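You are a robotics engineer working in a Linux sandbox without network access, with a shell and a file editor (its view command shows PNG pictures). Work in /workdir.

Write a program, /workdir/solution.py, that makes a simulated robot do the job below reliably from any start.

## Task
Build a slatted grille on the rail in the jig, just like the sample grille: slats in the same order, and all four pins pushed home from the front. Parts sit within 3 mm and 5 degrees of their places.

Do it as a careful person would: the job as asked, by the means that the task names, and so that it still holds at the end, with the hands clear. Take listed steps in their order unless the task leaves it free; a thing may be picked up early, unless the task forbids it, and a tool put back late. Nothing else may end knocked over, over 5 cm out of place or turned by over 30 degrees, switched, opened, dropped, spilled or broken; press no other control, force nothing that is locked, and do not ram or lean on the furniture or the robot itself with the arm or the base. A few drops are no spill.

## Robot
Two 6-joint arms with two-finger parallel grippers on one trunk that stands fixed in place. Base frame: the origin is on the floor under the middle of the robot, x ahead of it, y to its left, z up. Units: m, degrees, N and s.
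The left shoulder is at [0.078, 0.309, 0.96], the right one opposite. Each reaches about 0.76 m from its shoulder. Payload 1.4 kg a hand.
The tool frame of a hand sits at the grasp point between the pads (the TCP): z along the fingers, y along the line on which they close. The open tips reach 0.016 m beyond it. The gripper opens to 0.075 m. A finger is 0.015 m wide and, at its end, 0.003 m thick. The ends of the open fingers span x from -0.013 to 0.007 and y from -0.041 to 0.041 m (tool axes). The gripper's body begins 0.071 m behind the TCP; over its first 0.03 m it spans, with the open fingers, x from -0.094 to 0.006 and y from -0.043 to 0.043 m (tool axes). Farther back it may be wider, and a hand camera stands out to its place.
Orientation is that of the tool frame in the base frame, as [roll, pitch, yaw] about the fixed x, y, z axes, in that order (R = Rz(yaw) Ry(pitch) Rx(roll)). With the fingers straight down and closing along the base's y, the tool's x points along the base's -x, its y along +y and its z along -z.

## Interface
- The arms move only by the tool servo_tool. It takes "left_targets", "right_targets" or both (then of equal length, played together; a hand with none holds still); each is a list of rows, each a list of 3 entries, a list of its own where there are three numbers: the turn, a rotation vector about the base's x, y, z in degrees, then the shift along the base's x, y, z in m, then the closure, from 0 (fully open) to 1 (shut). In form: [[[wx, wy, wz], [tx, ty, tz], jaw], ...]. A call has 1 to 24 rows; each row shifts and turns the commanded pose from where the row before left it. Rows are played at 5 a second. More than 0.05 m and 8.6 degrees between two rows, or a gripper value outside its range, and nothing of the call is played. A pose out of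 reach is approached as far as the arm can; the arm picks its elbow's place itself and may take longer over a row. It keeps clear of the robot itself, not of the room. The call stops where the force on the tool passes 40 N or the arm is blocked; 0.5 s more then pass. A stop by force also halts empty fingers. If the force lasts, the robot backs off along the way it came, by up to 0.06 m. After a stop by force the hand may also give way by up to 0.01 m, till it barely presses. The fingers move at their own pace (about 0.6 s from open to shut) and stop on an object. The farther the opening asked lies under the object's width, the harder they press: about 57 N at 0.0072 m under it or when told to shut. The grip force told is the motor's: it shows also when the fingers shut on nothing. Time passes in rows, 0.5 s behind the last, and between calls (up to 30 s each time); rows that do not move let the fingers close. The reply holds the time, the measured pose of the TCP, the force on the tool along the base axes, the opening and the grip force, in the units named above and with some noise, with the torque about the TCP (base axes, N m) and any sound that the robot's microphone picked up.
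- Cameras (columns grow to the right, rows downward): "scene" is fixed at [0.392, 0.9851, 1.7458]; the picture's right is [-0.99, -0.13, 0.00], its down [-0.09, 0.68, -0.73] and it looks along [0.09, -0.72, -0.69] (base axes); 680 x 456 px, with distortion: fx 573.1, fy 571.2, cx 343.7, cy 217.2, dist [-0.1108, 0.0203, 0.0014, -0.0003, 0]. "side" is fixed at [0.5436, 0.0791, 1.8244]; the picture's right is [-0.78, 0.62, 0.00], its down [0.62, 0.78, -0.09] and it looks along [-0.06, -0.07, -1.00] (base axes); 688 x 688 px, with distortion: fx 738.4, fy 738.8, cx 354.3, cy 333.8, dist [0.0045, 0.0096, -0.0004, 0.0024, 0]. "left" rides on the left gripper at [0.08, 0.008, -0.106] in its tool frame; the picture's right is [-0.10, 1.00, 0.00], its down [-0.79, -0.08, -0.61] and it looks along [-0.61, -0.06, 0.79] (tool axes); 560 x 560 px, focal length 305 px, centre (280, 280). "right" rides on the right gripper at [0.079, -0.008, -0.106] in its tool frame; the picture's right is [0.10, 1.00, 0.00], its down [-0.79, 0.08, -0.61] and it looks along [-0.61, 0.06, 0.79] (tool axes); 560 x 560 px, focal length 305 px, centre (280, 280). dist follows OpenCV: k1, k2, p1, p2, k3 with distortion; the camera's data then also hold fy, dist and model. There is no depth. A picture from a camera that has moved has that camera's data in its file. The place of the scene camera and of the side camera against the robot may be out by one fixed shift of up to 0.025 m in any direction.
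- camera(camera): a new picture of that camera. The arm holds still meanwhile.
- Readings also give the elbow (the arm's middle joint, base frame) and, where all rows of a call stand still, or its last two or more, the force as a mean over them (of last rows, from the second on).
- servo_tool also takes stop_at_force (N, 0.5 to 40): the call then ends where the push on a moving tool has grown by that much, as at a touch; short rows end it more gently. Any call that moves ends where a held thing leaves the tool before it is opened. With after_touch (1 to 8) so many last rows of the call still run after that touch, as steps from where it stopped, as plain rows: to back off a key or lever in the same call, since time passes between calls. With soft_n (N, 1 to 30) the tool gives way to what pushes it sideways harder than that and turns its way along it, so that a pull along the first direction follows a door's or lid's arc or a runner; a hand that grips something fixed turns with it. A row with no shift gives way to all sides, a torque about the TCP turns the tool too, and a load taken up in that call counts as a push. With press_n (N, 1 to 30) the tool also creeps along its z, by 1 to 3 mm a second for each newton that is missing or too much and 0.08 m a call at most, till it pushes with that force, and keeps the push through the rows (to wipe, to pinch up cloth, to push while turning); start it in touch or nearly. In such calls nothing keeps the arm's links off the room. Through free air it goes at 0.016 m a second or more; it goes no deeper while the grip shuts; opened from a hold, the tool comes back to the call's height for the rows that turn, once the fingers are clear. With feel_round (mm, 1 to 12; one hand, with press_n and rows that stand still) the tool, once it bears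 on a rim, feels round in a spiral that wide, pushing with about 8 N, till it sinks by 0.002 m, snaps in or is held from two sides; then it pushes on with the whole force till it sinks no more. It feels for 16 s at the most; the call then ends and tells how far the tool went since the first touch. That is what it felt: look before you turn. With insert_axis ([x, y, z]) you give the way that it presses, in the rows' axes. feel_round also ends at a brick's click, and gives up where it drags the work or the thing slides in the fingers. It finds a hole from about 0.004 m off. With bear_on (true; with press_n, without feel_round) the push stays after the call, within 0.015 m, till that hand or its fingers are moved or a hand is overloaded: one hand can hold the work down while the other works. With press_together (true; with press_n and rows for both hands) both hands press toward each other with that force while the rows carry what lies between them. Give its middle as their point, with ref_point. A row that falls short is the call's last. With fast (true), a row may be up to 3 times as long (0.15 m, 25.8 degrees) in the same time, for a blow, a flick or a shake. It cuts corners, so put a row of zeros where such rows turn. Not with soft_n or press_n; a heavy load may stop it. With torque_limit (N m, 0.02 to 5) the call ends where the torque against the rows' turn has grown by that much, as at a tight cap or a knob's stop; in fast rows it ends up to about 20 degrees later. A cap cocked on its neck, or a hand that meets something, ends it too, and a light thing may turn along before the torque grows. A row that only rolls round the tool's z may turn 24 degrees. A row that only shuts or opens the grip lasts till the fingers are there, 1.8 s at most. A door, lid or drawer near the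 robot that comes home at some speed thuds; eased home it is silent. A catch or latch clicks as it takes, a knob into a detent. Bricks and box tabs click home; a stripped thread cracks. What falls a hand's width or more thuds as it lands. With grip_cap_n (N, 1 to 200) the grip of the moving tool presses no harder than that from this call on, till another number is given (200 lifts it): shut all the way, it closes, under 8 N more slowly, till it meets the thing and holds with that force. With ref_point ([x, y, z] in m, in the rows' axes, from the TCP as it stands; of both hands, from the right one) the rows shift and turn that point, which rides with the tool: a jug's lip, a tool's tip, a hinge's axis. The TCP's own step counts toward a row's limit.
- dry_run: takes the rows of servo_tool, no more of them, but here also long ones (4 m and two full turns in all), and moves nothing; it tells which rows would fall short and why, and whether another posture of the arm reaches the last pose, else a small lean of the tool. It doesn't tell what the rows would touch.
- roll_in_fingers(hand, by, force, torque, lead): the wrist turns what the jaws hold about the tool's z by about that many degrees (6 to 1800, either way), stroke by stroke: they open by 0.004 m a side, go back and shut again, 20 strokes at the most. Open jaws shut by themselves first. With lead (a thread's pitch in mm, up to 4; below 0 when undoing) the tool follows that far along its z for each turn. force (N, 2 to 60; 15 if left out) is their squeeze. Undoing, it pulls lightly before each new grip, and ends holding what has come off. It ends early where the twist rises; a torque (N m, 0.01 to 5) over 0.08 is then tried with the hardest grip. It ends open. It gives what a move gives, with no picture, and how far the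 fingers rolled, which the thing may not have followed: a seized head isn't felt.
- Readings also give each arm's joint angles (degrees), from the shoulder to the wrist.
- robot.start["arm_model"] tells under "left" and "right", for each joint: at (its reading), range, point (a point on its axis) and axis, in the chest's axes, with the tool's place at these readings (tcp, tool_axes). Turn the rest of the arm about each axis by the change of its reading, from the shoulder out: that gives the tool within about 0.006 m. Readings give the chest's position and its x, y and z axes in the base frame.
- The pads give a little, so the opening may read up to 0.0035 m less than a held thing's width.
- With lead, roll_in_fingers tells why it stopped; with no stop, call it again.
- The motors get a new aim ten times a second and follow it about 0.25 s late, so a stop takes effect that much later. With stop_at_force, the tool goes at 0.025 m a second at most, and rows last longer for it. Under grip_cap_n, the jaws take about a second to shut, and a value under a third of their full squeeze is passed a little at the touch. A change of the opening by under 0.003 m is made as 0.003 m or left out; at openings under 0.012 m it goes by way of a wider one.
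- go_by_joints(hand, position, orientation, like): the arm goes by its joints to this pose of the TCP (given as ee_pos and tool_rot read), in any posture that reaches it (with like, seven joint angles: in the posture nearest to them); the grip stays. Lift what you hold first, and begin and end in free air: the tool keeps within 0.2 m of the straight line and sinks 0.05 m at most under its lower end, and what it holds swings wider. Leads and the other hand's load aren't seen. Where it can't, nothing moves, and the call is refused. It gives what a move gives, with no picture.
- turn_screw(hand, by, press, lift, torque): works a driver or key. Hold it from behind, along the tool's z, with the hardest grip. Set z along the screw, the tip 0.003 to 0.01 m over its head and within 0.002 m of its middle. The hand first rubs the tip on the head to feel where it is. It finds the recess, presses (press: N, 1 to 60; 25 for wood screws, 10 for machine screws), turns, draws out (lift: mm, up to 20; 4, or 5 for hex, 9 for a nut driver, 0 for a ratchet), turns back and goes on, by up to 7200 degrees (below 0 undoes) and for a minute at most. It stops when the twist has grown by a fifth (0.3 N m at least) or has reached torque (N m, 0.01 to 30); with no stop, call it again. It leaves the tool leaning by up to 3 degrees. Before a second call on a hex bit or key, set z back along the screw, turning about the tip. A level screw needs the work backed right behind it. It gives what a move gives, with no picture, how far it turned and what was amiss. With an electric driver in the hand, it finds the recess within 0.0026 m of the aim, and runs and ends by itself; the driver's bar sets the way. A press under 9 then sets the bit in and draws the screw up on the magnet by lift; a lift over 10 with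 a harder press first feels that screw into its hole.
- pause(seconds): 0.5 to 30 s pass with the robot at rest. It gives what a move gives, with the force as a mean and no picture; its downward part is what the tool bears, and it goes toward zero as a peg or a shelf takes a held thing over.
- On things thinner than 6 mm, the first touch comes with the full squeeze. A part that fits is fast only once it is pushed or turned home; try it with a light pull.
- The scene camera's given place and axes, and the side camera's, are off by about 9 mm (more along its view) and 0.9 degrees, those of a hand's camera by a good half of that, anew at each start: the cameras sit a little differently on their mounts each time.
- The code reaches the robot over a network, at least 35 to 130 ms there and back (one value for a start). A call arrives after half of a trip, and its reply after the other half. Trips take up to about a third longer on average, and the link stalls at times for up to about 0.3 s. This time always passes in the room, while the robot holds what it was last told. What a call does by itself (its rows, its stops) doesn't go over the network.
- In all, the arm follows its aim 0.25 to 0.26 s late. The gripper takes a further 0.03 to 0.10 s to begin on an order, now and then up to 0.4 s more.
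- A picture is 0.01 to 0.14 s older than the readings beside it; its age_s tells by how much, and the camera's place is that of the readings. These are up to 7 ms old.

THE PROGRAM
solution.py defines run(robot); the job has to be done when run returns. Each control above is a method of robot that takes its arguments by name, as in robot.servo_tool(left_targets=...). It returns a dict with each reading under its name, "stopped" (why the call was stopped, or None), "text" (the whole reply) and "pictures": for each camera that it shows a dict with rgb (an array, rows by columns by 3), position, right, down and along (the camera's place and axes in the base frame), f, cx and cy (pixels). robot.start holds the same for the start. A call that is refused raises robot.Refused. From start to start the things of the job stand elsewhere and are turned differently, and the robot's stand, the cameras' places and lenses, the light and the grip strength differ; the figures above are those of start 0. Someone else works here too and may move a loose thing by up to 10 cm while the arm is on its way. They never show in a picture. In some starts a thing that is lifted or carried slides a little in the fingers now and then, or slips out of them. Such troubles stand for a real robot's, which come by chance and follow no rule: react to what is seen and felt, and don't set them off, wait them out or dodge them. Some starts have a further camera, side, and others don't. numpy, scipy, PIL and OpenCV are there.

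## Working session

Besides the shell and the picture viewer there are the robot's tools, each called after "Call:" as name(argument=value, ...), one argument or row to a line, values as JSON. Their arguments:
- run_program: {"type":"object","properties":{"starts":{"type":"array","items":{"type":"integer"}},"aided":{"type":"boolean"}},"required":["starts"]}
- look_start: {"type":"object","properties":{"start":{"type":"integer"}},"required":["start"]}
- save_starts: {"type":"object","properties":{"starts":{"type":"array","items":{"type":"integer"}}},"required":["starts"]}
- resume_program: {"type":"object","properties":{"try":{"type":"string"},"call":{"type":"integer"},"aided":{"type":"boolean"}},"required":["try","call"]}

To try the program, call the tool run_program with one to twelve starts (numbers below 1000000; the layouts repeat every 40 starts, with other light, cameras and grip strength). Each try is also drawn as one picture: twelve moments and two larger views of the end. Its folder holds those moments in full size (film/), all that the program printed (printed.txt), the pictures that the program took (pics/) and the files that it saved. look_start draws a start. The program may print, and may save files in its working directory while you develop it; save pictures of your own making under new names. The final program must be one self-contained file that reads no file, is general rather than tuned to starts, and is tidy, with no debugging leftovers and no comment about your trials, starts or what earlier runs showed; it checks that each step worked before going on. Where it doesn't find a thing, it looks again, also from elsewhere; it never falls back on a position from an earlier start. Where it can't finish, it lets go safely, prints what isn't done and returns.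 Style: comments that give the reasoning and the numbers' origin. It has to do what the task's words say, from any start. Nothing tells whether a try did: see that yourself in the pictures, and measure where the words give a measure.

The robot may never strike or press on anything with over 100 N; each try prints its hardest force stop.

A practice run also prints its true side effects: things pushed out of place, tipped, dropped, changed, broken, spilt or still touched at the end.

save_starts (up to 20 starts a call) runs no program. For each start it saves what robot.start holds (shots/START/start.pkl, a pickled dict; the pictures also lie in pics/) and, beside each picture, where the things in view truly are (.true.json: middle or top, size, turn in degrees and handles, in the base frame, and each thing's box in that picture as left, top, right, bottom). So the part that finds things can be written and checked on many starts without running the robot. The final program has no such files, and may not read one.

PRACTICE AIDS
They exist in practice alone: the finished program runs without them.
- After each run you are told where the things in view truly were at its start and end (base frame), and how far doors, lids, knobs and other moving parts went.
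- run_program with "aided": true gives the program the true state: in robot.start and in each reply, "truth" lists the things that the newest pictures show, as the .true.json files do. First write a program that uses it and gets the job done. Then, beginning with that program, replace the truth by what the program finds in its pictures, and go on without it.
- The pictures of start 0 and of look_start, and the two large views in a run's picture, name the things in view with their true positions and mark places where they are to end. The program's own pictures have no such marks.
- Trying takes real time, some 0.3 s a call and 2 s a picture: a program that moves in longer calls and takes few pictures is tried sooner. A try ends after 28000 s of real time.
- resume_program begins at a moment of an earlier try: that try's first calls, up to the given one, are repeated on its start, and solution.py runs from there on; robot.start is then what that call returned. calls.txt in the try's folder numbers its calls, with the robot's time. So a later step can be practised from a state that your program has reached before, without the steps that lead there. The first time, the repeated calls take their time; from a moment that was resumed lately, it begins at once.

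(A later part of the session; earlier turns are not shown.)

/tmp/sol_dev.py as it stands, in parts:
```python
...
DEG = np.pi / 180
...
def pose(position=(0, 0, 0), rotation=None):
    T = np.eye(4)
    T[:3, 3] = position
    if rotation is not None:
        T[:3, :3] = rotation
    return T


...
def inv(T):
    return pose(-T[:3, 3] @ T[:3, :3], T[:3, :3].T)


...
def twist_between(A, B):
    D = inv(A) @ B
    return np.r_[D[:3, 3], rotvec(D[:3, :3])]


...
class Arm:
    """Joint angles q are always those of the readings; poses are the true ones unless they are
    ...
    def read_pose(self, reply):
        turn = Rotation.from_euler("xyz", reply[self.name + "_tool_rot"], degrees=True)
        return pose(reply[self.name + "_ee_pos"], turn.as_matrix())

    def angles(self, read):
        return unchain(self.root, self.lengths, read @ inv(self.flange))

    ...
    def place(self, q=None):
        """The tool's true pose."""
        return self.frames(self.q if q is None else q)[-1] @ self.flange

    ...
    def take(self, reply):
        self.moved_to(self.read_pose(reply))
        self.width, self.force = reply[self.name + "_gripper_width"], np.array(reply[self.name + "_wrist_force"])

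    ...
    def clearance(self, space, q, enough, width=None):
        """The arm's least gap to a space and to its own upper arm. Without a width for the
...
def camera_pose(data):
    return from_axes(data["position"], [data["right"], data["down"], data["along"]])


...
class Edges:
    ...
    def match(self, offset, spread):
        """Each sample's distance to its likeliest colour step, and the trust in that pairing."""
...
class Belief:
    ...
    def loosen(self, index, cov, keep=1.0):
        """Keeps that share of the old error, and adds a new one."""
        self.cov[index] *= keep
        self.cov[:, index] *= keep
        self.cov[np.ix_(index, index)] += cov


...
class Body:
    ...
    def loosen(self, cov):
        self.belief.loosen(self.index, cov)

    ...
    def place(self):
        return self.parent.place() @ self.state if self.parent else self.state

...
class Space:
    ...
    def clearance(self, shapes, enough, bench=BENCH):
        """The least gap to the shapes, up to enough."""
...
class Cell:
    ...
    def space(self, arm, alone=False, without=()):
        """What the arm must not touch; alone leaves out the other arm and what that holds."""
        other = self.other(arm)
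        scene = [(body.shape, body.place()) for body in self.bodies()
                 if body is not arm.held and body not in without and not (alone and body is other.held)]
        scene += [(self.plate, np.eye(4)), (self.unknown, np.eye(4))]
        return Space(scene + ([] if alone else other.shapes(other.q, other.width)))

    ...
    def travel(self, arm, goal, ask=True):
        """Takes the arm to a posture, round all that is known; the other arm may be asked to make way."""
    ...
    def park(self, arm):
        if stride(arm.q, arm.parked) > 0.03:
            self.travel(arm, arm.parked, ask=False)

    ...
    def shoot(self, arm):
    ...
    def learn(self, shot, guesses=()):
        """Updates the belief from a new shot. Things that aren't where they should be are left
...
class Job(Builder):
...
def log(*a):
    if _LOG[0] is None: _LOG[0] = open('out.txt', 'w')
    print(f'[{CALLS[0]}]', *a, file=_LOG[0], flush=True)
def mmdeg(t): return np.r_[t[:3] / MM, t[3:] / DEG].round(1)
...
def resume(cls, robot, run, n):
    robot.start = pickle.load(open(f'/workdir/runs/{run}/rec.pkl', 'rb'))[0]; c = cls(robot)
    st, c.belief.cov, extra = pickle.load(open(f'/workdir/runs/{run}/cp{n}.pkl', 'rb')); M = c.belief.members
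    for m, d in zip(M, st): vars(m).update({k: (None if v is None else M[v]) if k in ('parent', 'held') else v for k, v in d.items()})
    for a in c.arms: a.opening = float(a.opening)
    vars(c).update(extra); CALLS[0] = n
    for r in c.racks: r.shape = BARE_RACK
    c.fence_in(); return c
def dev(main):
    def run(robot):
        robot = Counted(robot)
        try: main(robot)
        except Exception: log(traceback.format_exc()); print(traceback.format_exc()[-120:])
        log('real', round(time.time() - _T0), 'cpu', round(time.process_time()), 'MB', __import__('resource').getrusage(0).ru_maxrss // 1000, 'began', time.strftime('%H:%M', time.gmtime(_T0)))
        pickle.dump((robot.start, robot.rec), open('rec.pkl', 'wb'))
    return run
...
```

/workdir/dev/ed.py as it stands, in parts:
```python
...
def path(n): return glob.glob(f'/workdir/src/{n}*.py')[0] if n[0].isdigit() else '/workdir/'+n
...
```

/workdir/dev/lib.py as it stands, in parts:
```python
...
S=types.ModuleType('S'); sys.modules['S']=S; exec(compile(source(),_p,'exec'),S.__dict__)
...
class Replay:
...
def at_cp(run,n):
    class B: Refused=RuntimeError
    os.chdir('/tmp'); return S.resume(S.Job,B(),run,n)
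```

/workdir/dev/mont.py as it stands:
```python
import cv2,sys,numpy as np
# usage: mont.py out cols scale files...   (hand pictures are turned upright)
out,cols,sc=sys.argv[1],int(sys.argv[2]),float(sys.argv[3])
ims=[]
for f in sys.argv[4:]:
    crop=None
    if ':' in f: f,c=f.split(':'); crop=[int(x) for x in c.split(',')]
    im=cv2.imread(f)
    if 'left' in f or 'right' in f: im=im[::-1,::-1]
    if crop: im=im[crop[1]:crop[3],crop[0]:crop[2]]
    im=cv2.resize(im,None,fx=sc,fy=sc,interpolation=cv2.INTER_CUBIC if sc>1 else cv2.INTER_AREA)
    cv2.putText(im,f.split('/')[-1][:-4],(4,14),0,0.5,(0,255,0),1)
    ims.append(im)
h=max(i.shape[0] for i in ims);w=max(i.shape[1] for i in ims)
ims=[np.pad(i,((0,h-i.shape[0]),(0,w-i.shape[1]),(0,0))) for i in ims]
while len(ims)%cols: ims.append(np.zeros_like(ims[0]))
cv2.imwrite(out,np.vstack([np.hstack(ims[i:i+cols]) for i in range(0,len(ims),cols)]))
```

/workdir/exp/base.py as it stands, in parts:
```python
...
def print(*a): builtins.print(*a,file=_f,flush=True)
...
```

```bash
cd /workdir && python3 dev/mont.py dev/a.png 3 0.55 runs/028_start68/o0{713,723,793,799,808,826}.jpg 2>&1 | tail -1; cat runs/028_start68/out.txt | awk -F'[][]' '($2>=801 && $2<=830)' | sed 's/[a-z]*sl:[0-9.]* //g' | grep -v 'opt\|CHECK\|view' | cut -c1-130
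```

```text
[801]  mv l 4 t=1713 err [-8.3 -1.4 -7.9] J [  4 -63 221   9 -10  68] F [-8.0, -2.1, -3.2] w 6.0 0.1  ['stops so far: 1']
[802]  pic l cam [ 0.9 -0.1  0.5  0.2  0.   0.3] F:0.89 F:0.96 ji:0.89 sagr:0.90 ra:0.88 ra:0.95 pibl:0.96 st:0.90 pi:0.93
[803]  mv l 19 t=1718 err [ -6.5   1.2 -11.8] J [  42 -217  620 -501  -98   58] F [9.7, 0.8, 1.9] w 6.0 0.1  ['stops so far: 1']
[804]  pic l cam [-1.1 -1.   0.2  0.1 -0.1 -0. ] F:0.96 F:0.96 ji:0.93 sagr:0.91 ra:0.95 pibl:0.96 st:0.99 pi:0.99
[804] part pin 0.89 [0.656 0.278 0.76 ]
[804] PICK pin left 4.7 [ -3.8   0.   17.    0.  155.    0. ] [ -2. -16.  19.  57.  -0.  -2.]
[805]  mv l 12 t=1723 err [ -8.2  -1.3 -10.2] J [  14 -310  818 -401 -109   18] F [3.1, -1.4, -1.7] w 29.0 0.1  ['stops so far: 1'
[806]   SURPRISE 0.21 [0.28 0.89 0.89 0.89 0.89]
[806]  pic l cam [ -3.9 -17.8  -6.8   3.2  -0.1   0.3] F:0.91 F:0.99 ji:0.94 sagr:0.52 ra:1.00 pibl:0.97 pi:0.96
[807]  mv l 13 t=1728 err [-3.6  0.1 -6.7] J [  18  -70  279 -174  -76   38] F [3.4, 0.2, -0.9] w 29.0 0.2  ['stops so far: 1']
[807]   settle [-0.1  1.1 -3.1]
[808]  mv l 9 t=1731 err [-3.5  0.6 -5.8] J [  26 -107  338 -212  -88   22] F [-1.5, 1.0, 0.0] w 29.0 0.0  ['stops so far: 1']
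[808]   settle [-3.4 -0.3 -2.8]
[809]  mv l 9 t=1733 err [-3.1  0.3 -4.1] J [  26 -122  333 -201  -97   21] F [-2.4, 0.1, -1.0] w 29.0 0.1  ['stops so far: 1']
[809]   settle [-0.5 -0.4  1. ]
[810]  mv l 1 t=1734 err [-1.5  0.3  1.4] J [  26 -144  267 -154  -96   22] F [-3.7, 0.4, 0.6] w 0.0 43.0  ['stops so far: 1']
[811]  mv l 1 t=1735 err [-0.9  0.2 -0. ] J [  25 -126  267 -181  -95   21] F [1.7, 0.6, 0.2] w 29.0 0.1  ['stops so far: 1']
[812]  mv l 7 t=1738 err [-1.2  0.  -4.3] J [  24 -127  359 -252  -95   20] F [-1.4, -0.4, -1.2] w 29.0 0.0  ['stops so far: 1']
[812] TROUBLE the pin is not where it was fetch>take_up>pick>lose
[813]  mv l 16 t=1741 err [-2.2 -0.5 -5.3] J [   3 -161  423 -315   12  -24] F [1.5, 0.5, -0.4] w 6.0 0.1  ['stops so far: 1']
[814]  pic l cam [-2.1 -4.  -1.1  0.3 -0.3  0.2] F:0.94 F:0.97 ji:0.95 sagr:0.82 ra:0.95 pibl:0.94 pi:0.85
[815]  mv l 7 t=1744 err [-1.2  2.3 -3. ] J [ 51 -27 122 -59 -69  36] F [1.7, 0.9, 1.3] w 6.0 0.1  ['stops so far: 1']
[816]  pic l cam [-1.7 -0.5 -0.3  0.  -0.3 -0.1] F:0.83 F:0.97 ji:0.87 sagr:0.97 ra:0.98 pibl:0.94 st:0.98 tora:1.00 pi:0.95 pi:1.
[816] part pin 0.94 [0.656 0.279 0.761]
[816] PICK pin left 4.7 [ -3.8  -0.   17.   -0.  155.    0. ] [ -2. -16.  19.  57.  -0.  -2.]
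[817]  mv l 13 t=1748 err [ 3.6 -0.6  8.9] J [  21 -213  277 -221  -92  -12] F [-13.3, 0.2, -0.6] w 29.0 0.2  ['stops so far: 1']
[818]   SURPRISE 0.1 [0.19 0.17 0.15 0.14 0.15]
[818]  pic l cam [ 3.4  3.2  0.9 -0.6  0.3  0.3] F:0.71 F:0.81 ji:0.06 sagr:0.18 ra:1.00 pibl:0.11 pi:0.26
[818]   confirm pin 0.26 0.2 [-2.5  1.2 -0.  -0.  -0.  -0. ]
[818] TROUBLE the pin is not where it was take_up>pick>hover_over>lose
[819]  mv l 6 t=1752 err [-6.7 -2.4 -7.9] J [-13 129 -60 201  21   4] F [10.0, 3.5, 0.4] w 6.0 0.1  ['stops so far: 1']
[820]   SURPRISE 0.09 [0.1  0.18 0.2  0.12 0.2 ]
[820]  pic l cam [ 0.   0.2  0.  -0.  -0.  -0. ] F:0.88 F:0.98 ji:0.13 sagr:0.04 ra:0.33 ra:0.30 pibl:0.22 st:0.20 st:0.08 pi:0.13
[821]  mv l 17 t=1758 err [-0.7  2.6 -2.3] J [25 16 -8 24 41 98] F [-1.4, 0.0, -1.4] w 6.0 0.0  ['stops so far: 1']
[822]  pic l cam [-1.6 -1.5 -1.5  0.2 -0.2 -0.1] F:0.81 F:0.99 ji:0.94 sagr:0.94 ra:0.99 pibl:0.99 st:0.99 pi:0.97
[822] part pin 0.88 [0.656 0.279 0.761]
[822] PICK pin left 4.4 [ -3.8   0.   17.    0.  155.    0. ] [ -2. -16.  20.  57.  -0.  -2.]
[823]  mv l 17 t=1764 err [-1.5  0.9  0.4] J [  20 -230  461 -263  -48   11] F [-11.4, 0.8, -1.2] w 29.0 0.1  ['stops so far: 1']
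[824]   SURPRISE 0.19 [0.16 0.85 0.85 0.85 0.85]
[824]  pic l cam [ -1.2 -24.4  -9.3   4.7   0.1   0.2] F:0.87 F:0.98 ji:0.89 sagr:0.61 ra:1.00 pibl:0.86 pi:0.92
[825]  mv l 13 t=1768 err [ 1.7 -0.2  4.2] J [  1  -3 -73  37 -15  18] F [5.0, -0.2, 0.2] w 29.0 0.1  ['stops so far: 1']
[825]   settle [ 6.9 -0.4  8.7]
[826]  mv l 11 t=1771 err [ 0.7  0.1 -0.2] J [  6  21 -33   3 -31  42] F [1.8, -0.2, -0.3] w 29.0 0.1  ['stops so far: 1']
[826]   settle [-2.5  0.3 -4.3]
[827]  mv l 9 t=1774 err [ 0.7  0.6 -1.3] J [  5  61 -95  47   1  14] F [17.9, -1.0, -1.2] w 29.0 0.0  ['stops so far: 1']
[827]   settle [-0.8  0.6 -2. ]
[828]  mv l 1 t=1775 err [-0.1 -1.  -3.1] J [-11  35  -3 -20   4  10] F [-1.6, 0.4, -1.3] w 0.0 43.2  ['stops so far: 1']
[829]  mv l 1 t=1776 err [ 2.2 -0.8  3.7] J [  -8   39 -151   84    4   13] F [-4.5, 0.8, 0.5] w 29.0 0.1  ['stops so far: 1']
[830]  mv l 7 t=1778 err [1.  0.2 0.3] J [  0  16 -31  -3   4  11] F [-16.2, 0.2, -0.2] w 29.0 0.1  ['stops so far: 1']
[830] TROUBLE the pin is not where it was fetch>take_up>pick>lose
```

View /workdir/dev/a.png

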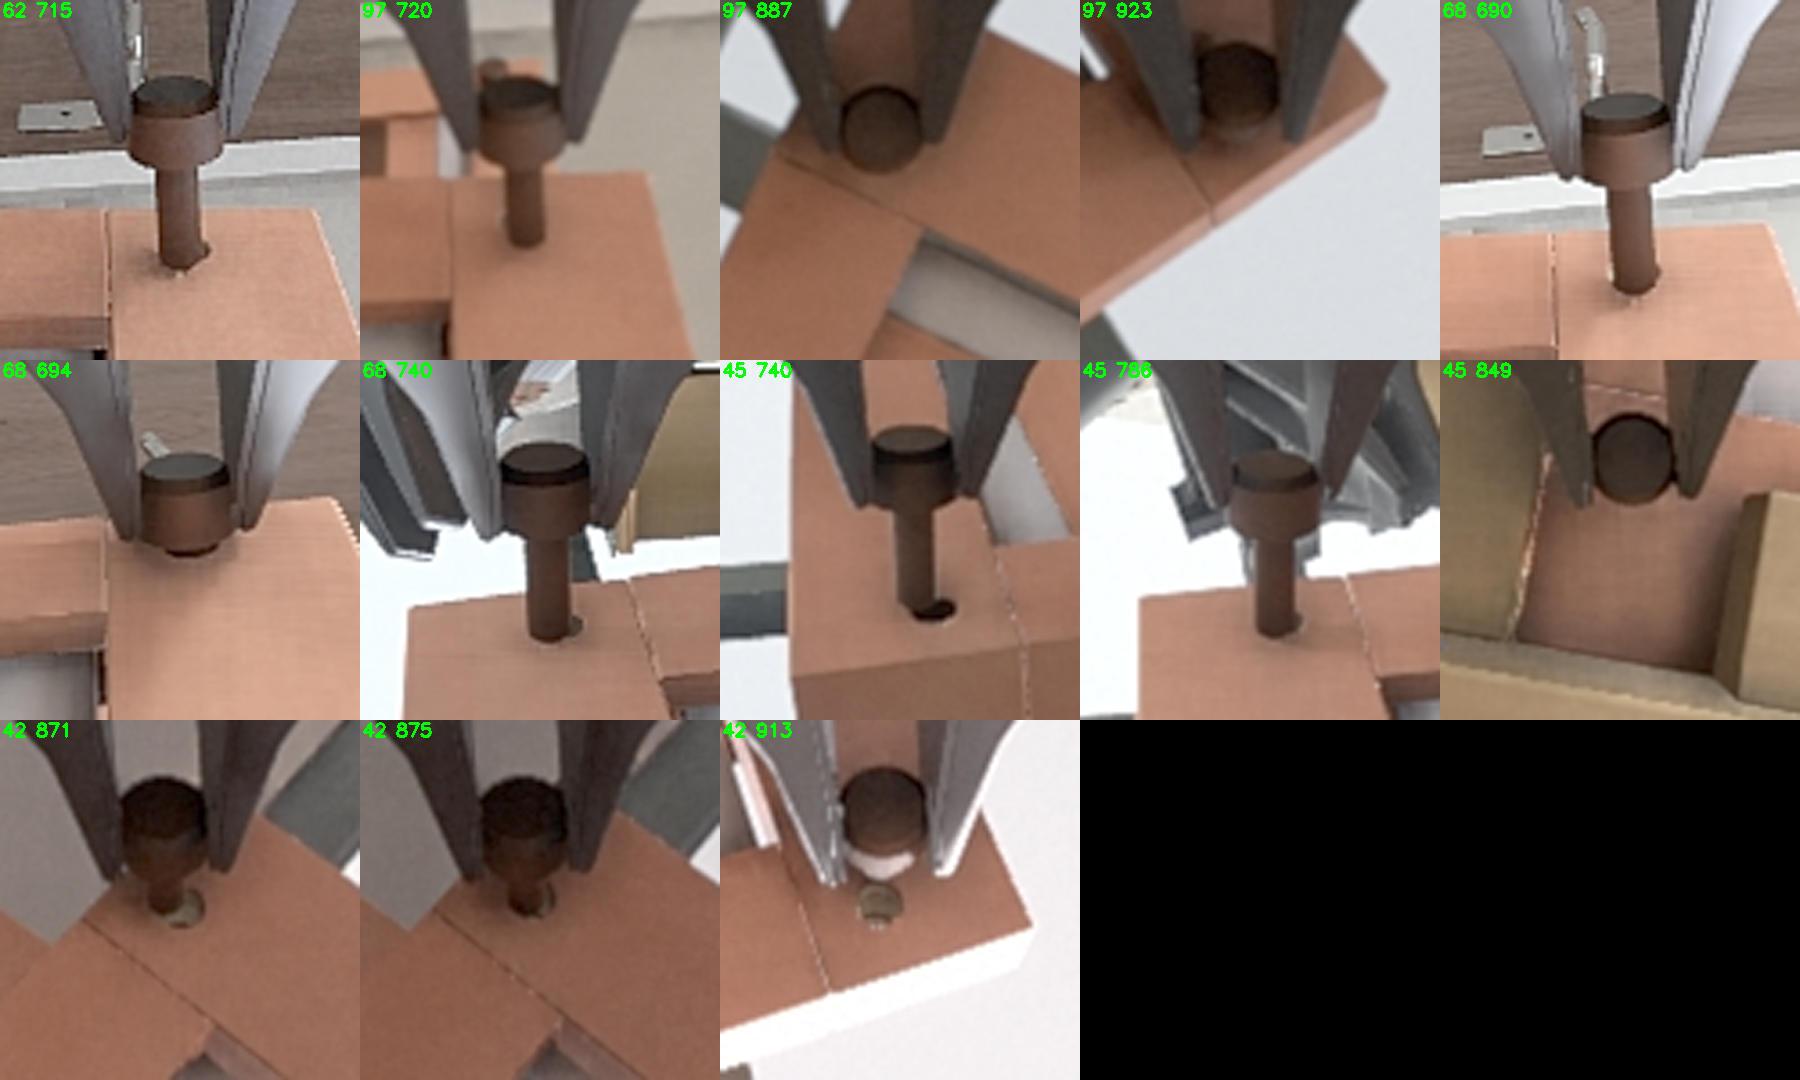

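```bash
cd /workdir && cat > /tmp/t1.py <<'E'
import sys; sys.path.insert(0,'/workdir/dev')
from lib import *
R=Replay('028_start68'); c=S.Job(R); a=c.arms[0]
for n,name,k,r in R.rec:
    if 711<n<727 or 791<n<831:
        if name=='camera':
            p=r['pictures'][k['camera']]; T=S.camera_pose(p)@S.inv(a.mount)
            print(n,'pic',(a.angles(T)/S.DEG).round(1),'moved',S.mmdeg(S.twist_between(last,T)),'age',p.get('age_s'))
        else:
            last=a.read_pose(r); print(n,'mv ',(a.angles(last)/S.DEG).round(1),r['left_joint angles'],(r['stopped'] or ''))
print(a.lengths, R.start['arm_model']['left']['point'])
E
./py /tmp/t1.py | cut -c1-200
```

```text
712 mv  [  7.  -22.1  25.5  54.2  -4.1   6.7] [-7.0, 68.0, 0.0, 39.2, 40.5, 85.9, -6.7] 
713 pic [  7.  -22.1  26.2  54.2  -4.1   6.7] moved [ 4.1 -0.2  1.5  0.1  0.6 -0.1] age 0.045
714 mv  [  7.2 -20.6  28.5  48.   -4.3   6.7] [-7.2, 69.5, 0.0, 42.1, 34.4, 85.7, -6.8] 
715 mv  [  7.2 -20.5  28.1  47.8  -4.8   6.8] [-7.2, 69.4, 0.0, 41.9, 34.0, 85.2, -6.7] 
716 mv  [  7.2 -20.7  28.8  47.6  -4.4   6.8] [-7.2, 69.2, 0.0, 42.8, 33.7, 85.6, -6.7] 
717 mv  [  7.2 -22.1  25.7  52.6  -4.4   6.7] [-7.2, 67.9, 0.0, 39.3, 39.0, 85.6, -6.7] 
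718 mv  [  3.5 -73.9  87.3  44.3  10.1  72.9] [-3.5, 16.1, 0.0, 101.0, 30.6, 100.0, -73.0] 
719 pic [  3.4 -73.8  87.   44.5  10.   72.8] moved [-1.2  0.2 -0.   0.1 -0.1 -0. ] age 0.045
720 mv  [ -4.3 -42.7  38.5  73.4   5.9 -26.3] [4.3, 47.2, 0.0, 52.3, 59.7, 95.8, 26.3] 
721 pic [ -4.4 -43.   39.   73.2   5.7 -26.3] moved [ 1.1 -0.5 -0.1  0.2  0.1  0.1] age 0.031
722 mv  [  6.8 -24.7  30.1  50.4  -4.5   6.4] [-6.8, 65.3, 0.0, 44.0, 36.6, 85.5, -6.4] 
723 pic [  6.8 -24.8  30.4  50.3  -4.6   6.4] moved [ 0.3  0.1 -0.1  0.1 -0.  -0.1] age 0.036
724 mv  [  7.3 -24.1  38.7  39.4  -5.2   6.6] [-7.3, 65.9, 0.0, 52.5, 25.6, 84.8, -6.6] 
725 mv  [  7.1 -24.8  39.4  39.3  -5.1   6.4] [-7.1, 65.3, 0.0, 52.9, 25.8, 84.9, -6.4] 
726 mv  [  7.  -24.7  39.3  39.2  -4.5   6.4] [-7.0, 65.3, 0.0, 53.1, 25.5, 85.5, -6.4] 
792 mv  [ -2.2 -20.7  20.8  56.3  -1.3  -2.3] [2.2, 69.1, 0.0, 34.8, 42.4, 88.7, 2.2] 
793 pic [ -2.2 -21.   22.   56.   -1.3  -2.3] moved [ 4.8  0.7  1.8 -0.   0.7 -0.1] age 0.05
794 mv  [ 14.  -41.   40.4  70.4 -26.9  23.6] [-14.0, 48.9, 0.0, 54.2, 56.7, 63.0, -23.7] 
795 pic [ 14.  -40.9  39.8  70.4 -27.   23.6] moved [-2.6  0.4 -0.8 -0.1 -0.4  0.1] age 0.055
796 mv  [ -0.2 -68.9  68.   52.6 -20.5 -74. ] [0.2, 21.0, 0.0, 81.8, 38.9, 69.5, 74.1] 
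797 pic [ -0.5 -69.2  68.8  52.2 -20.5 -74.2] moved [ 2.6  1.8  1.2 -0.1  0.2  0. ] age 0.035
798 mv  [ -2.2 -16.9  13.4  62.   -0.3  -1.7] [2.2, 73.1, 0.0, 27.1, 48.3, 89.7, 1.7] 
799 pic [ -2.2 -17.7  14.1  61.8  -0.4  -1.7] moved [-2.  -0.1 -3.2  0.1 -0.3 -0.1] age 0.025
800 mv  [  0.1 -58.9  67.6  53.8   5.3  73.9] [-0.2, 31.1, 0.0, 81.3, 40.0, 95.4, -74.0] stopped in row 11 (left hand): the arm was blocked; the commanded pose is now the measured one
801 mv  [ 11.4 -57.4  56.7  65.7  -6.3  69.1] [-11.4, 32.6, 0.0, 70.4, 51.9, 83.8, -69.0] 
802 pic [ 11.2 -57.3  56.4  65.9  -6.2  68.9] moved [-1.3  0.1 -0.3 -0.   0.  -0. ] age 0.046
803 mv  [ -5.8 -66.9  72.4  65.1   1.1 -83.7] [5.7, 23.1, 0.0, 86.1, 51.3, 91.1, 83.7] 
804 pic [ -5.9 -67.2  73.   64.8   1.1 -84. ] moved [ 0.9  1.2  0.1  0.  -0.  -0.2] age 0.053
805 mv  [ -2.2 -18.8  20.2  59.9  -1.2  -1.6] [2.2, 71.0, 0.0, 34.1, 46.0, 88.8, 1.7] 
806 pic [ -2.2 -18.9  21.   59.8  -1.3  -1.7] moved [ 4.5 -0.2  2.3  0.   0.6 -0.1] age 0.047
807 mv  [ -1.8 -20.4  28.1  47.6  -1.3  -1.2] [1.8, 69.5, 0.0, 42.1, 33.7, 88.7, 1.2] 
808 mv  [ -2.1 -20.1  27.3  49.3  -0.6  -1.8] [2.1, 69.8, 0.0, 41.2, 35.4, 89.3, 1.8] 
809 mv  [ -2.1 -19.9  26.1  49.8  -0.6  -1.7] [2.1, 69.9, 0.0, 40.3, 35.8, 89.4, 1.6] 
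810 mv  [ -2.1 -20.1  25.5  50.3  -0.6  -1.7] [2.1, 69.9, 0.0, 39.2, 36.6, 89.4, 1.6] 
811 mv  [ -2.1 -19.9  25.5  50.   -0.5  -1.7] [2.1, 70.0, 0.0, 39.3, 36.2, 89.4, 1.7] 
812 mv  [ -2.1 -21.3  22.2  54.8  -0.6  -1.7] [2.1, 68.8, 0.0, 35.9, 41.1, 89.4, 1.6] 
813 mv  [ 21.8 -29.8  33.4  83.5 -42.9 -71.8] [-21.8, 60.3, 0.0, 47.0, 69.8, 47.2, 71.7] 
814 pic [ 21.7 -30.3  34.6  82.8 -42.8 -71.8] moved [ 0.2  1.7  1.  -0.1 -0.  -0. ] age 0.031
815 mv  [  9.2 -65.2  46.7  82.4 -24.  -78.3] [-9.3, 24.8, 0.0, 60.5, 68.6, 66.0, 78.4] 
816 pic [  9.2 -65.7  47.7  81.8 -24.  -78.5] moved [ 0.5  1.6  0.7 -0.   0.  -0.1] age 0.047
817 mv  [ -2.  -17.8  14.7  61.9  -1.1  -1.7] [2.0, 72.2, 0.0, 28.3, 48.3, 88.9, 1.7] 
818 pic [ -2.  -18.   15.   61.8  -1.2  -1.8] moved [ 0.1 -0.1 -0.5  0.1  0.  -0.1] age 0.055
819 mv  [ 15.6 -45.   61.6  61.  -35.7  17.3] [-15.6, 45.0, 0.0, 75.3, 47.3, 54.3, -17.4] 
820 pic [ 15.6 -44.1  61.4  61.  -35.7  17.3] moved [ 2.8  2.7  5.1  0.2  0.5 -0.4] age 0.03
821 mv  [  11.4  -51.1   73.1   47.1  -39.3 -103.7] [-11.5, 38.9, 0.0, 86.8, 33.5, 50.7, 103.6] 
822 pic [  11.3  -51.4   73.8   46.7  -39.2 -103.8] moved [ 0.2  2.   0.6 -0.   0.  -0. ] age 0.033
823 mv  [ -1.9 -18.6  18.   60.6  -1.   -1.4] [1.9, 71.6, 0.0, 31.3, 47.1, 89.0, 1.4] 
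824 pic [ -1.9 -18.4  17.6  60.8  -1.1  -1.4] moved [-0.  -0.1  0.1  0.1  0.1 -0. ] age 0.034
825 mv  [ -1.9 -20.5  25.3  48.6  -1.8  -1.6] [1.9, 69.5, 0.0, 39.1, 34.8, 88.1, 1.5] 
826 mv  [ -2.  -19.9  26.6  49.2  -1.7  -1.5] [1.9, 70.1, 0.0, 40.3, 35.5, 88.3, 1.4] 
827 mv  [ -2.  -19.8  25.9  49.5  -1.2  -2. ] [2.0, 70.2, 0.0, 39.6, 35.7, 88.7, 2.0] 
828 mv  [ -2.2 -20.   26.8  48.9  -1.2  -2. ] [2.1, 70.1, 0.0, 40.3, 35.3, 88.8, 2.0] 
829 mv  [ -2.1 -20.   25.3  49.9  -1.2  -2. ] [2.1, 70.0, 0.0, 39.1, 36.2, 88.8, 2.0] 
830 mv  [ -2.  -21.5  22.3  54.6  -1.2  -2. ] [2.0, 68.7, 0.0, 35.6, 41.1, 88.8, 2.0] 
[0.02   0.264  0.2523 0.074 ] [[0.06, 0.3, -0.0409], [0.0772, 0.3103, 0.0], [0.0772, 0.3103, 0.0], [0.0993, 0.3235, 0.2627], [0.3148, 0.4526, 0.286], [0.3487, 0.473, 0.212], [0.3145, 0.4532, 0.1767]]
```

```bash
cd /workdir && python3 dev/mont.py dev/a.png 3 0.55 runs/028_start68/o0{713,723,793,799,806,824}.jpg
```

```text
(no output)
```

View /workdir/dev/a.png

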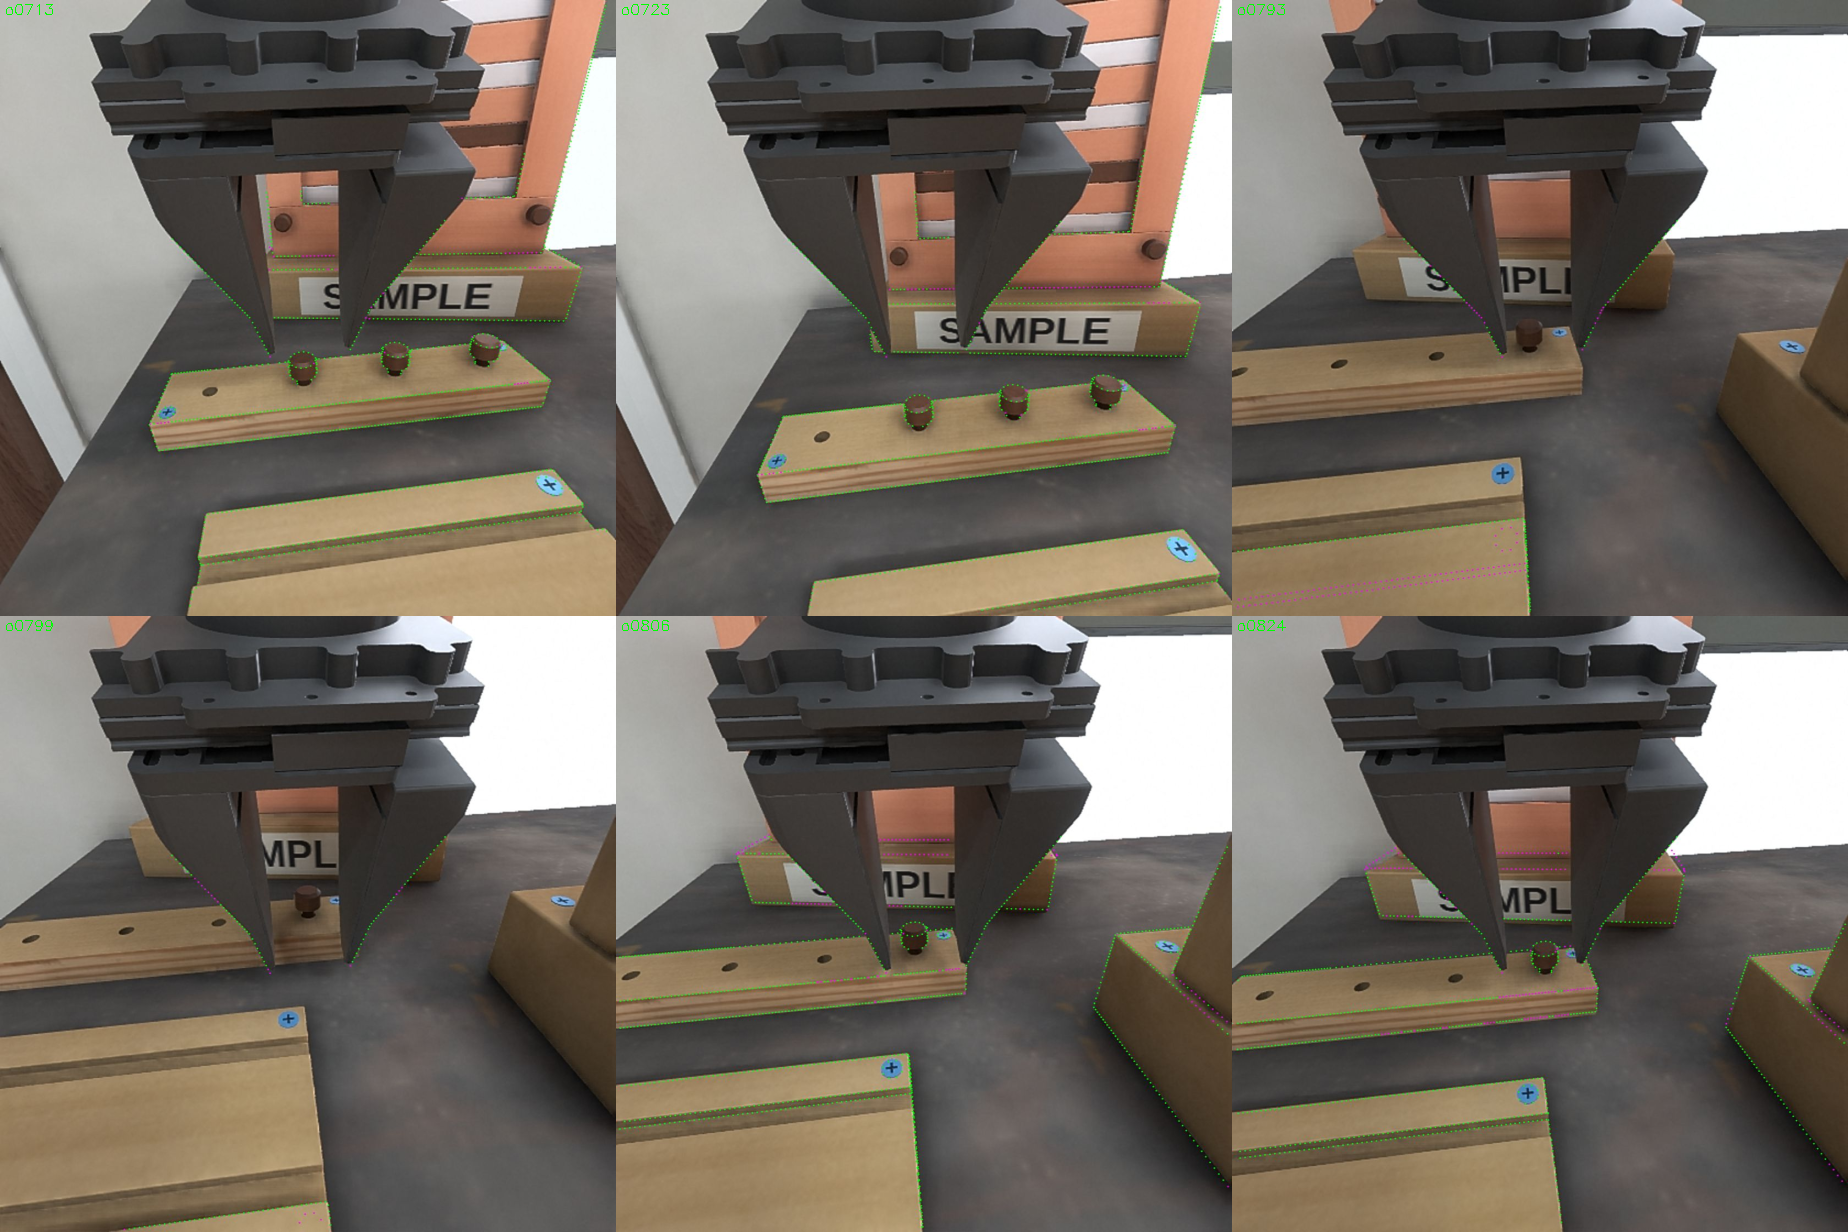

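```bash
cd /workdir && cat > /tmp/t1.py <<'E'
import sys,re; sys.path.insert(0,'/workdir/dev')
from lib import *
for run in sorted(glob.glob('/workdir/runs/02[78]*')):
    run=os.path.basename(run)
    R=Replay(run); cps=sorted(int(os.path.basename(f)[2:-4]) for f in glob.glob(f'/workdir/runs/{run}/cp*.pkl'))
    try: c=at_cp(run,cps[min(3,len(cps)-1)])
    except Exception as e: continue
    inn={}
    for l in open(f'/workdir/runs/{run}/out.txt'):
        m=re.match(r'\[(\d+)\]  pic . cam \[(.*?)\]',l)
        if m: inn.setdefault(int(m[1]),np.array(m[2].split(),float))
    rows=[]
    for n,name,k,r in R.rec:
        if name=='camera' and n in inn and n>20:
            a=c.arms[k['camera']=='right']; T=S.camera_pose(r['pictures'][k['camera']]); q=a.angles(T@S.inv(a.mount))
            F=S.pose([0,0,.15]); e=S.mmdeg(S.twist_between(a.place(q)@a.mount@F,T@F))
            if q[2]<33*S.DEG: rows.append((a.name[0],round(q[2]/S.DEG),n,inn[n],e,(q/S.DEG).round().astype(int)))
    print(run,len(rows))
    for r in sorted(rows,key=lambda r:r[1])[:5]: print('  ',*r)
E
./py /tmp/t1.py | cut -c1-200
```

```text
027_start40 10
   l 16 282 [-0.8 -1.6 -0.2  0.2 -0.1  0. ] [17.3  2.5  7.7  0.6  2.9 -1.4] [  4 -23  16  75   0  14]
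   l 17 276 [ 0.7 -3.2 -1.9  0.2 -0.2  0.3] [-11.5  11.6  19.6  -1.7   1.7  -2.2] [-29 -23  17  63  11 -99]
   l 20 167 [-0.2 -2.  -1.2  0.1 -0.   0. ] [-17.8  14.9   4.   -1.5   0.8  -2.4] [   0  -26   20   66  -61 -105]
   l 20 174 [ 0.2 -1.6 -0.2  0.   0.   0.1] [-17.8  14.9   4.   -1.5   0.8  -2.4] [   0  -26   20   66  -61 -105]
   l 22 245 [-0.2 -1.3 -0.8 -0.  -0.1  0. ] [-17.   15.    7.6  -1.5   1.   -2.4] [  -1  -27   22   64  -47 -103]
027_start42 3
   r 21 700 [ 0.1  0.   0.  -0.  -0.  -0. ] [10.2  4.7 -3.1 -0.2  1.2  2.6] [  9 -20  21  79 -18  67]
   r 23 48 [-1.7 -2.6 -0.3  0.1 -0.2 -0. ] [10.8  7.7 -3.6 -0.5  1.4  2.9] [ 38 -32  23  87 -17  58]
   r 23 694 [-0.2 -0.1  0.3  0.  -0.  -0. ] [10.2  4.8 -3.  -0.3  1.2  2.6] [  9 -22  23  78 -18  66]
027_start57 0
028_start41 8
   r 24 54 [ 0.2 -0.4  0.5  0.1  0.  -0. ] [-2.5  3.4  4.  -1.2  0.9 -0.6] [  5 -42  24  79 -10 -82]
   l 24 339 [ 1.  -4.1 -0.1 -0.1 -0.   0.3] [ 4.9 -2.1  1.3 -0.7 -0.9  0.9] [  -2  -16   24   77  -57 -103]
   l 25 518 [ 0.4 -1.7 -0.4  0.1 -0.1 -0. ] [ 0.9  3.2 -3.8  0.1  0.6  0.7] [-22 -40  25  83  28  61]
   r 27 365 [-0.8  0.6 -0.1  0.  -0.1  0. ] [ 6.3  1.7 -3.8  1.4  1.7  0.3] [ 46 -33  27  79  21  49]
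   r 29 351 [ 0.1 -2.  -1.2  0.1 -0.2  0.1] [-3.7  3.2  2.5 -1.3  0.7 -0.9] [   4  -33   29   82  -11 -104]
028_start45 15
   l 14 253 [-1.2 -0.5 -0.8  0.1 -0.2 -0.1] [-3.7 -3.6 -1.  -1.1 -0.1 -0.9] [ -18  -51   14   79   -7 -107]
   l 14 260 [-0.3 -0.7 -0.7  0.  -0.1 -0.1] [-3.7 -3.6 -1.  -1.1 -0.1 -0.9] [ -18  -51   14   79   -7 -107]
   l 14 266 [-0.2 -0.7 -0.9  0.1 -0.1 -0. ] [-3.7 -3.6 -1.  -1.1 -0.1 -0.9] [ -18  -51   14   79   -7 -107]
   l 15 273 [-0.2 -0.8 -0.8  0.1 -0.1 -0. ] [-3.7 -3.6 -1.  -1.1 -0.1 -0.9] [ -18  -51   15   79   -7 -107]
   r 17 649 [-0.9 -1.9 -2.3  0.2 -0.2  0.2] [-4.2  7.9  2.3 -1.5 -0.1 -0.2] [  6 -16  17  62  18 -49]
028_start62 12
   r 16 48 [ 0.   1.9 -1.1 -0.2 -0.  -0.1] [-7.7 14.3  2.6 -2.2 -1.7 -1.6] [ 44 -45  16  79 -21 -41]
   r 16 605 [ 1.5 -0.1  0.5 -0.   0.2  0.1] [-9.  12.2  5.8 -1.1 -0.4 -4.2] [ 30 -14  16  53  26 -67]
   r 17 599 [ 1.6 -2.5 -3.  -0.   0.1  0.4] [-9.  12.2  5.8 -1.2 -0.4 -4.2] [ 30 -15  17  52  26 -67]
   r 21 657 [-0.7 -2.  -1.   0.2 -0.1  0.2] [-5.9 10.8  8.2 -1.6  0.6 -4.1] [ 30 -47  21  78  39 -51]
   l 24 124 [ 0.4 -1.5 -1.5  0.2  0.2 -0.1] [ 2.1 -6.5  1.8 -0.7  1.5 -2.1] [-28 -67  24  88   6  88]
028_start68 38
   l 14 799 [ 3.3 -3.7 -1.1  0.7  0.3  0.3] [-9.5 18.7 10.3 -4.6 -1.9 -0.4] [ -2 -18  14  62   0  -2]
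   l 15 818 [ 3.4  3.2  0.9 -0.6  0.3  0.3] [-9.6 18.6 10.3 -4.6 -2.  -0.3] [ -2 -18  15  62  -1  -2]
   l 18 765 [ 4.7  0.2 -1.6 -0.7  0.6  0.3] [-10.5  -9.7 -11.9   2.4  -4.4   0.8] [  15  -13   18   69  -32 -108]
   l 18 824 [ -1.2 -24.4  -9.3   4.7   0.1   0.2] [-9.5 18.6 10.3 -4.6 -1.9 -0.3] [ -2 -18  18  61  -1  -1]
   r 21 197 [-0.3 -0.5 -0.6  0.1 -0.2  0.1] [-10.2  10.3   1.1  -1.1   0.4  -0.7] [ 38 -30  21  68  29  -5]
028_start80 19
   r 11 213 [-10.9 -19.   -5.9   2.9  -2.5   2.9] [ 9.8  4.1  9.3 -2.   1.2 -2.1] [  6 -26  11  51  56  28]
   l 14 79 [ 0.5 -1.6 -2.  -0.   0.2 -0.2] [ 7.1  4.7 -0.8  0.8  0.1  0.6] [-35 -14  14  91   1  65]
   l 18 664 [ 0.4 -4.1 -1.5  0.3  0.1 -0.2] [7.8 4.6 2.5 0.6 0.1 0.3] [ -9 -32  18  87  14  73]
   l 20 73 [-0.7 -1.8 -0.4  0.   0.  -0.4] [ 7.2  4.6 -0.6  0.8  0.1  0.6] [-34 -18  20  87   0  65]
   r 21 650 [ 0.1 -0.9 -1.3  0.2 -0.  -0. ] [-11.9   8.  -13.5   0.9  -4.7   0.6] [ 50 -15  21  70 -54 -71]
028_start97 19
   r 21 656 [-0.5 -1.4  0.1  0.  -0.1 -0. ] [ 5.4 -1.8 -3.7  0.7  2.  -0.8] [  3 -15  21  72  19  96]
   r 22 651 [-1.  -2.9 -0.5  0.1 -0.1 -0.2] [ 5.7 -1.7 -3.6  0.7  2.  -0.8] [  4 -17  22  71  19  96]
   r 23 748 [ 0.9 -1.4 -1.3  0.2  0.1 -0.1] [10.3  4.9 -2.5 -0.1  2.8 -0.3] [ 52 -30  23  67  24  63]
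   l 27 304 [ 1.  -0.6 -0.6  0.1  0.1 -0. ] [ 1.   5.4  6.1 -1.1  1.4  1.4] [-10 -51  27  78 -33  14]
   l 27 311 [ 0.5 -0.3 -0.2  0.1  0.1 -0. ] [ 1.   5.4  6.1 -1.1  1.4  1.4] [-11 -51  27  78 -33  14]
```

```bash
cd /workdir && ls runs/028_start68/cp*.pkl | head -30 | xargs -n1 basename | tr '\n' ' '; ls exp; cat build.py; cat runs/028_start80/out.txt | awk -F'[][]' '($2>=205 && $2<=218)' | sed 's/[a-z]*sl:[0-9.]* //g' | cut -c1-150
cat > exp/far.py <<'E'


def main(robot):
    c = resume(Job, robot, '028_start68', CP)
    a = c.arms[0]
    def probe(tag):
        st = [m.state.copy() for m in c.belief.members]
        shot = c.shoot(a); cov = c.belief.cov.copy()
        c.belief.loosen(a.index[Arm.WANDER], np.diag((np.array([.1, .1, .5, 2, .1, .1]) * DEG) ** 2))
        log(tag, (a.q / DEG).round(1)); c.learn(shot); log('   dq', ((a.state - st[0])[:5].sum(0) / DEG).round(1))
        for m, s in zip(c.belief.members, st): m.state = s
        c.belief.cov = cov
    c.park(c.arms[1])
    for q in ([-2, -33, 40, 50, -1, -2], [-2, -28, 30, 55, -1, -2], [-2, -25, 24, 58, -1, -2], [-2, -22, 18, 61, -1, -2], [-2, -22, 18, 75, -1, -2], [-2, -22, 18, 45, -1, -2], [-2, -35, 18, 61, -1, -2], [-2, -35, 18, 75, -1, -2], [-2, -18.5, 18, 61, -1, -2]):
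        q = np.array(q) * DEG
        log('clear', a.clearance(c.space(a), q, .1))
        if a.clearance(c.space(a), q, .1) < .008: continue
        try: c.travel(a, q)
        except Trouble as t: log(t)
        probe('A'); a.take(robot.pause(seconds=2)); probe('B')
run = dev(main)
E
```

```text
cp137.pkl cp184.pkl cp228.pkl cp275.pkl cp324.pkl cp371.pkl cp40.pkl cp418.pkl cp466.pkl cp512.pkl cp572.pkl cp617.pkl cp64.pkl cp673.pkl cp711.pkl cp717.pkl cp758.pkl cp791.pkl cp793.pkl cp799.pkl cp800.pkl cp812.pkl cp818.pkl cp830.pkl cp93.pkl base.py
e2.py
e3.py
s1.py
t2.py
t3.py
t4.py
t5.py
t6.py
#!/usr/bin/env python3
# build.py            -> development build (logs, overlays)
# build.py final      -> tidy build
# build.py exp/x.py   -> development build with an experiment's run()
import glob,sys
src=''.join(open(f).read() for f in sorted(glob.glob('/workdir/src/*.py')))
arg=sys.argv[1] if len(sys.argv)>1 else None
if arg=='final': src=''.join(l for l in src.splitlines(True) if '#DBG' not in l)
else: src+=open('/workdir/dev/dbg.py').read()+(open(arg).read() if arg else '')+'\nrun = dev(run)\n'
open('/workdir/solution.py','w').write(src); compile(src,'solution.py','exec')
[205]  mv l 9 t=438 err [-0.1  1.4 -1.5] J [  8  -2  14  30   7 -32] F [-0.6, 1.1, -3.4] w 28.9 0.2  
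[205]   settle [ 0.3  0.7 -0.3]
[206]  mv l 1 t=439 err [-0.9  1.1 -2.6] J [ -4   5  10  52  24 -29] F [-0.9, 0.6, -0.7] w 12.0 57.2  
[207]  mv r 1 t=440 err [-1.3 -3.  -4.8] J [-36  45  36 -22   9 -51] F [0.6, -1.2, 0.4] w 20.9 0.1  
[208]  mv r 6 t=442 err [-2.7 -0.5 -7.9] J [  2  46 101 -98 -15  43] F [0.5, 0.7, -0.6] w 20.9 0.0  
[209]  pic l cam [-1.8 -0.8 -1.3  0.2 -0.3 -0.1] F:1.00 F:0.98 ji:0.94 sagr:0.98 st:0.97 st:0.96 tora:0.89 wasl:0.97
[210]  mv r 16 t=446 err [-1.7  0.4 -1.2] J [-39 -55  61 -17  54   9] F [-1.9, 3.4, -3.9] w 20.9 0.0  
[211]  mv l 17 t=451 err [-1.6  0.1  4.1] J [ -12  -35   48 -153   15   31] F [0.5, -1.8, 0.6] w 12.0 57.0  
[211] view right cost 8.8
[212]  mv r 14 t=455 err [ 1.8 -4.2 11.9] J [ -35 -161   86 -101  -33  -69] F [-10.3, -2.5, -0.4] w 5.9 0.1  
[213]   SURPRISE 0.14 [0.21 0.31 0.24 0.37 0.24]
[213]  pic r cam [-10.9 -19.   -5.9   2.9  -2.5   2.9] F:1.00 F:1.00 ji:0.41 sagr:0.37 pibl:0.21 st:0.34 st:0.63 tora:0.30 pi:0.08 pi:0.47 pi:0.16 pi:
[214]   SURPRISE 0.88 [0.94]
[214]  pic l cam [ 3.4 -0.2 -1.3  0.   0.2 -0.3] F:0.94 F:0.97 sagr:0.94 st:0.91 st:0.95 wasl:0.98
[214]   confirm walnut slat 0.72 0.87 [-10.7   2.    0.3  -0.3  -0.6 -10.4]
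[214]   SURPRISE 0.28 [0.39 0.86 0.86 0.87 0.86]
[214]  pic r cam [-17.1  -9.8  -1.7   0.5  -2.1   0.1] F:1.00 F:1.00 ji:0.38 sagr:0.88 pibl:0.60 st:0.90 st:0.98 tora:1.00 pi:0.93 pi:0.79 pi:0.91 pi:
[214]  pic l cam [-0.   0.1 -0.   0.  -0.   0. ] F:0.96 F:1.00 sagr:0.93 st:0.93 st:0.90 wasl:0.97
[214] PASS 6.0 [ 0.46 -0.05  0.87] [-0.3  0.1  1. ] [ 0.9 -0.5  0. ] -40 [-31. -54. 100. -24. -41.  32.] [ 11. -43.  78.  28.  53.  94.]
[215]  mv r 14 t=467 err [ 2.1  1.4 -0.8] J [ 37  18  13 -42 -19 112] F [2.6, 0.1, 3.9] w 5.9 0.1  
[216]  mv l 19 t=472 err [-1.  -0.4  2.9] J [-17 -53  41 -27  31   5] F [-0.3, -0.5, 0.9] w 12.0 56.9  
[217]  mv r 15 t=476 err [-2.5 -1.4 -2.5] J [-20  14  63 -39  37 -33] F [-1.8, -2.2, 3.0] w 28.9 0.1  
[218]  mv r 9 t=478 err [-2.1 -0.2 -3.2] J [ -8  47  43 -53  61   9] F [0.2, 0.4, 0.2] w 28.9 0.0  
[218]   settle [-2.  -0.2 -3.1]
```

```bash
cd /workdir && sed -i 's/CP)/40)/; s/^run = dev(main)/run = main/' exp/far.py && ./build.py exp/far.py && tail -3 solution.py
```

```text
run = main

run = dev(run)
```

Call:
resume_program(
  try="028_start68",
  call=40,
  aided=true,
)

```text
start 68: the program ran to its end; ended at 142 s after 37 calls; force stops 0; side effects: none; picture: runs/029_start68/film.png
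truly, at the start (base frame, m): grille stile middle [0.409, 0.054, 0.749], turned 7.0 degrees; grille stile middle [0.519, 0.081, 0.749], turned -2.0 degrees; white slat middle [0.405, -0.2, 0.754], turned -90.0 degrees; beech slat middle [0.376, 0.347, 0.743], turned -90.0 degrees; walnut slat middle [0.557, -0.2, 0.754], turned -90.0 degrees; beech slat middle [0.443, 0.34, 0.758], turned -90.0 degrees; white slat middle [0.443, -0.2, 0.754], turned -90.0 degrees; beech slat middle [0.481, 0.34, 0.758], turned -90.0 degrees; white slat middle [0.481, -0.2, 0.754], turned -90.0 degrees; beech slat middle [0.519, 0.34, 0.758], turned -90.0 degrees; walnut slat middle [0.595, -0.2, 0.754], turned -90.0 degrees; beech slat middle [0.557, 0.34, 0.758], turned -90.0 degrees; white slat middle [0.519, -0.2, 0.754], turned -90.0 degrees; top grille rail middle [0.725, -0.175, 0.756], turned -103.0 degrees; walnut pin middle [0.67, 0.408, 0.757], turned -90.0 degrees; walnut pin middle [0.67, 0.363, 0.757], turned -90.0 degrees
truly, at the end (base frame, m): grille stile middle [0.409, 0.054, 0.749], turned 7.0 degrees; grille stile middle [0.519, 0.081, 0.749], turned -2.0 degrees; white slat middle [0.405, -0.2, 0.754], turned -90.0 degrees; beech slat middle [0.376, 0.347, 0.743], turned -90.0 degrees; walnut slat middle [0.557, -0.2, 0.754], turned -90.0 degrees; beech slat middle [0.443, 0.34, 0.758], turned -90.0 degrees; white slat middle [0.443, -0.2, 0.754], turned -90.0 degrees; beech slat middle [0.481, 0.34, 0.758], turned -90.0 degrees; white slat middle [0.481, -0.2, 0.754], turned -90.0 degrees; beech slat middle [0.519, 0.34, 0.758], turned -90.0 degrees; walnut slat middle [0.595, -0.2, 0.754], turned -90.0 degrees; beech slat middle [0.557, 0.34, 0.758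], turned -90.0 degrees; white slat middle [0.519, -0.2, 0.754], turned -90.0 degrees; top grille rail middle [0.725, -0.175, 0.756], turned -103.0 degrees; walnut pin middle [0.67, 0.408, 0.757], turned -90.0 degrees; walnut pin middle [0.67, 0.363, 0.757], turned -90.0 degrees
```

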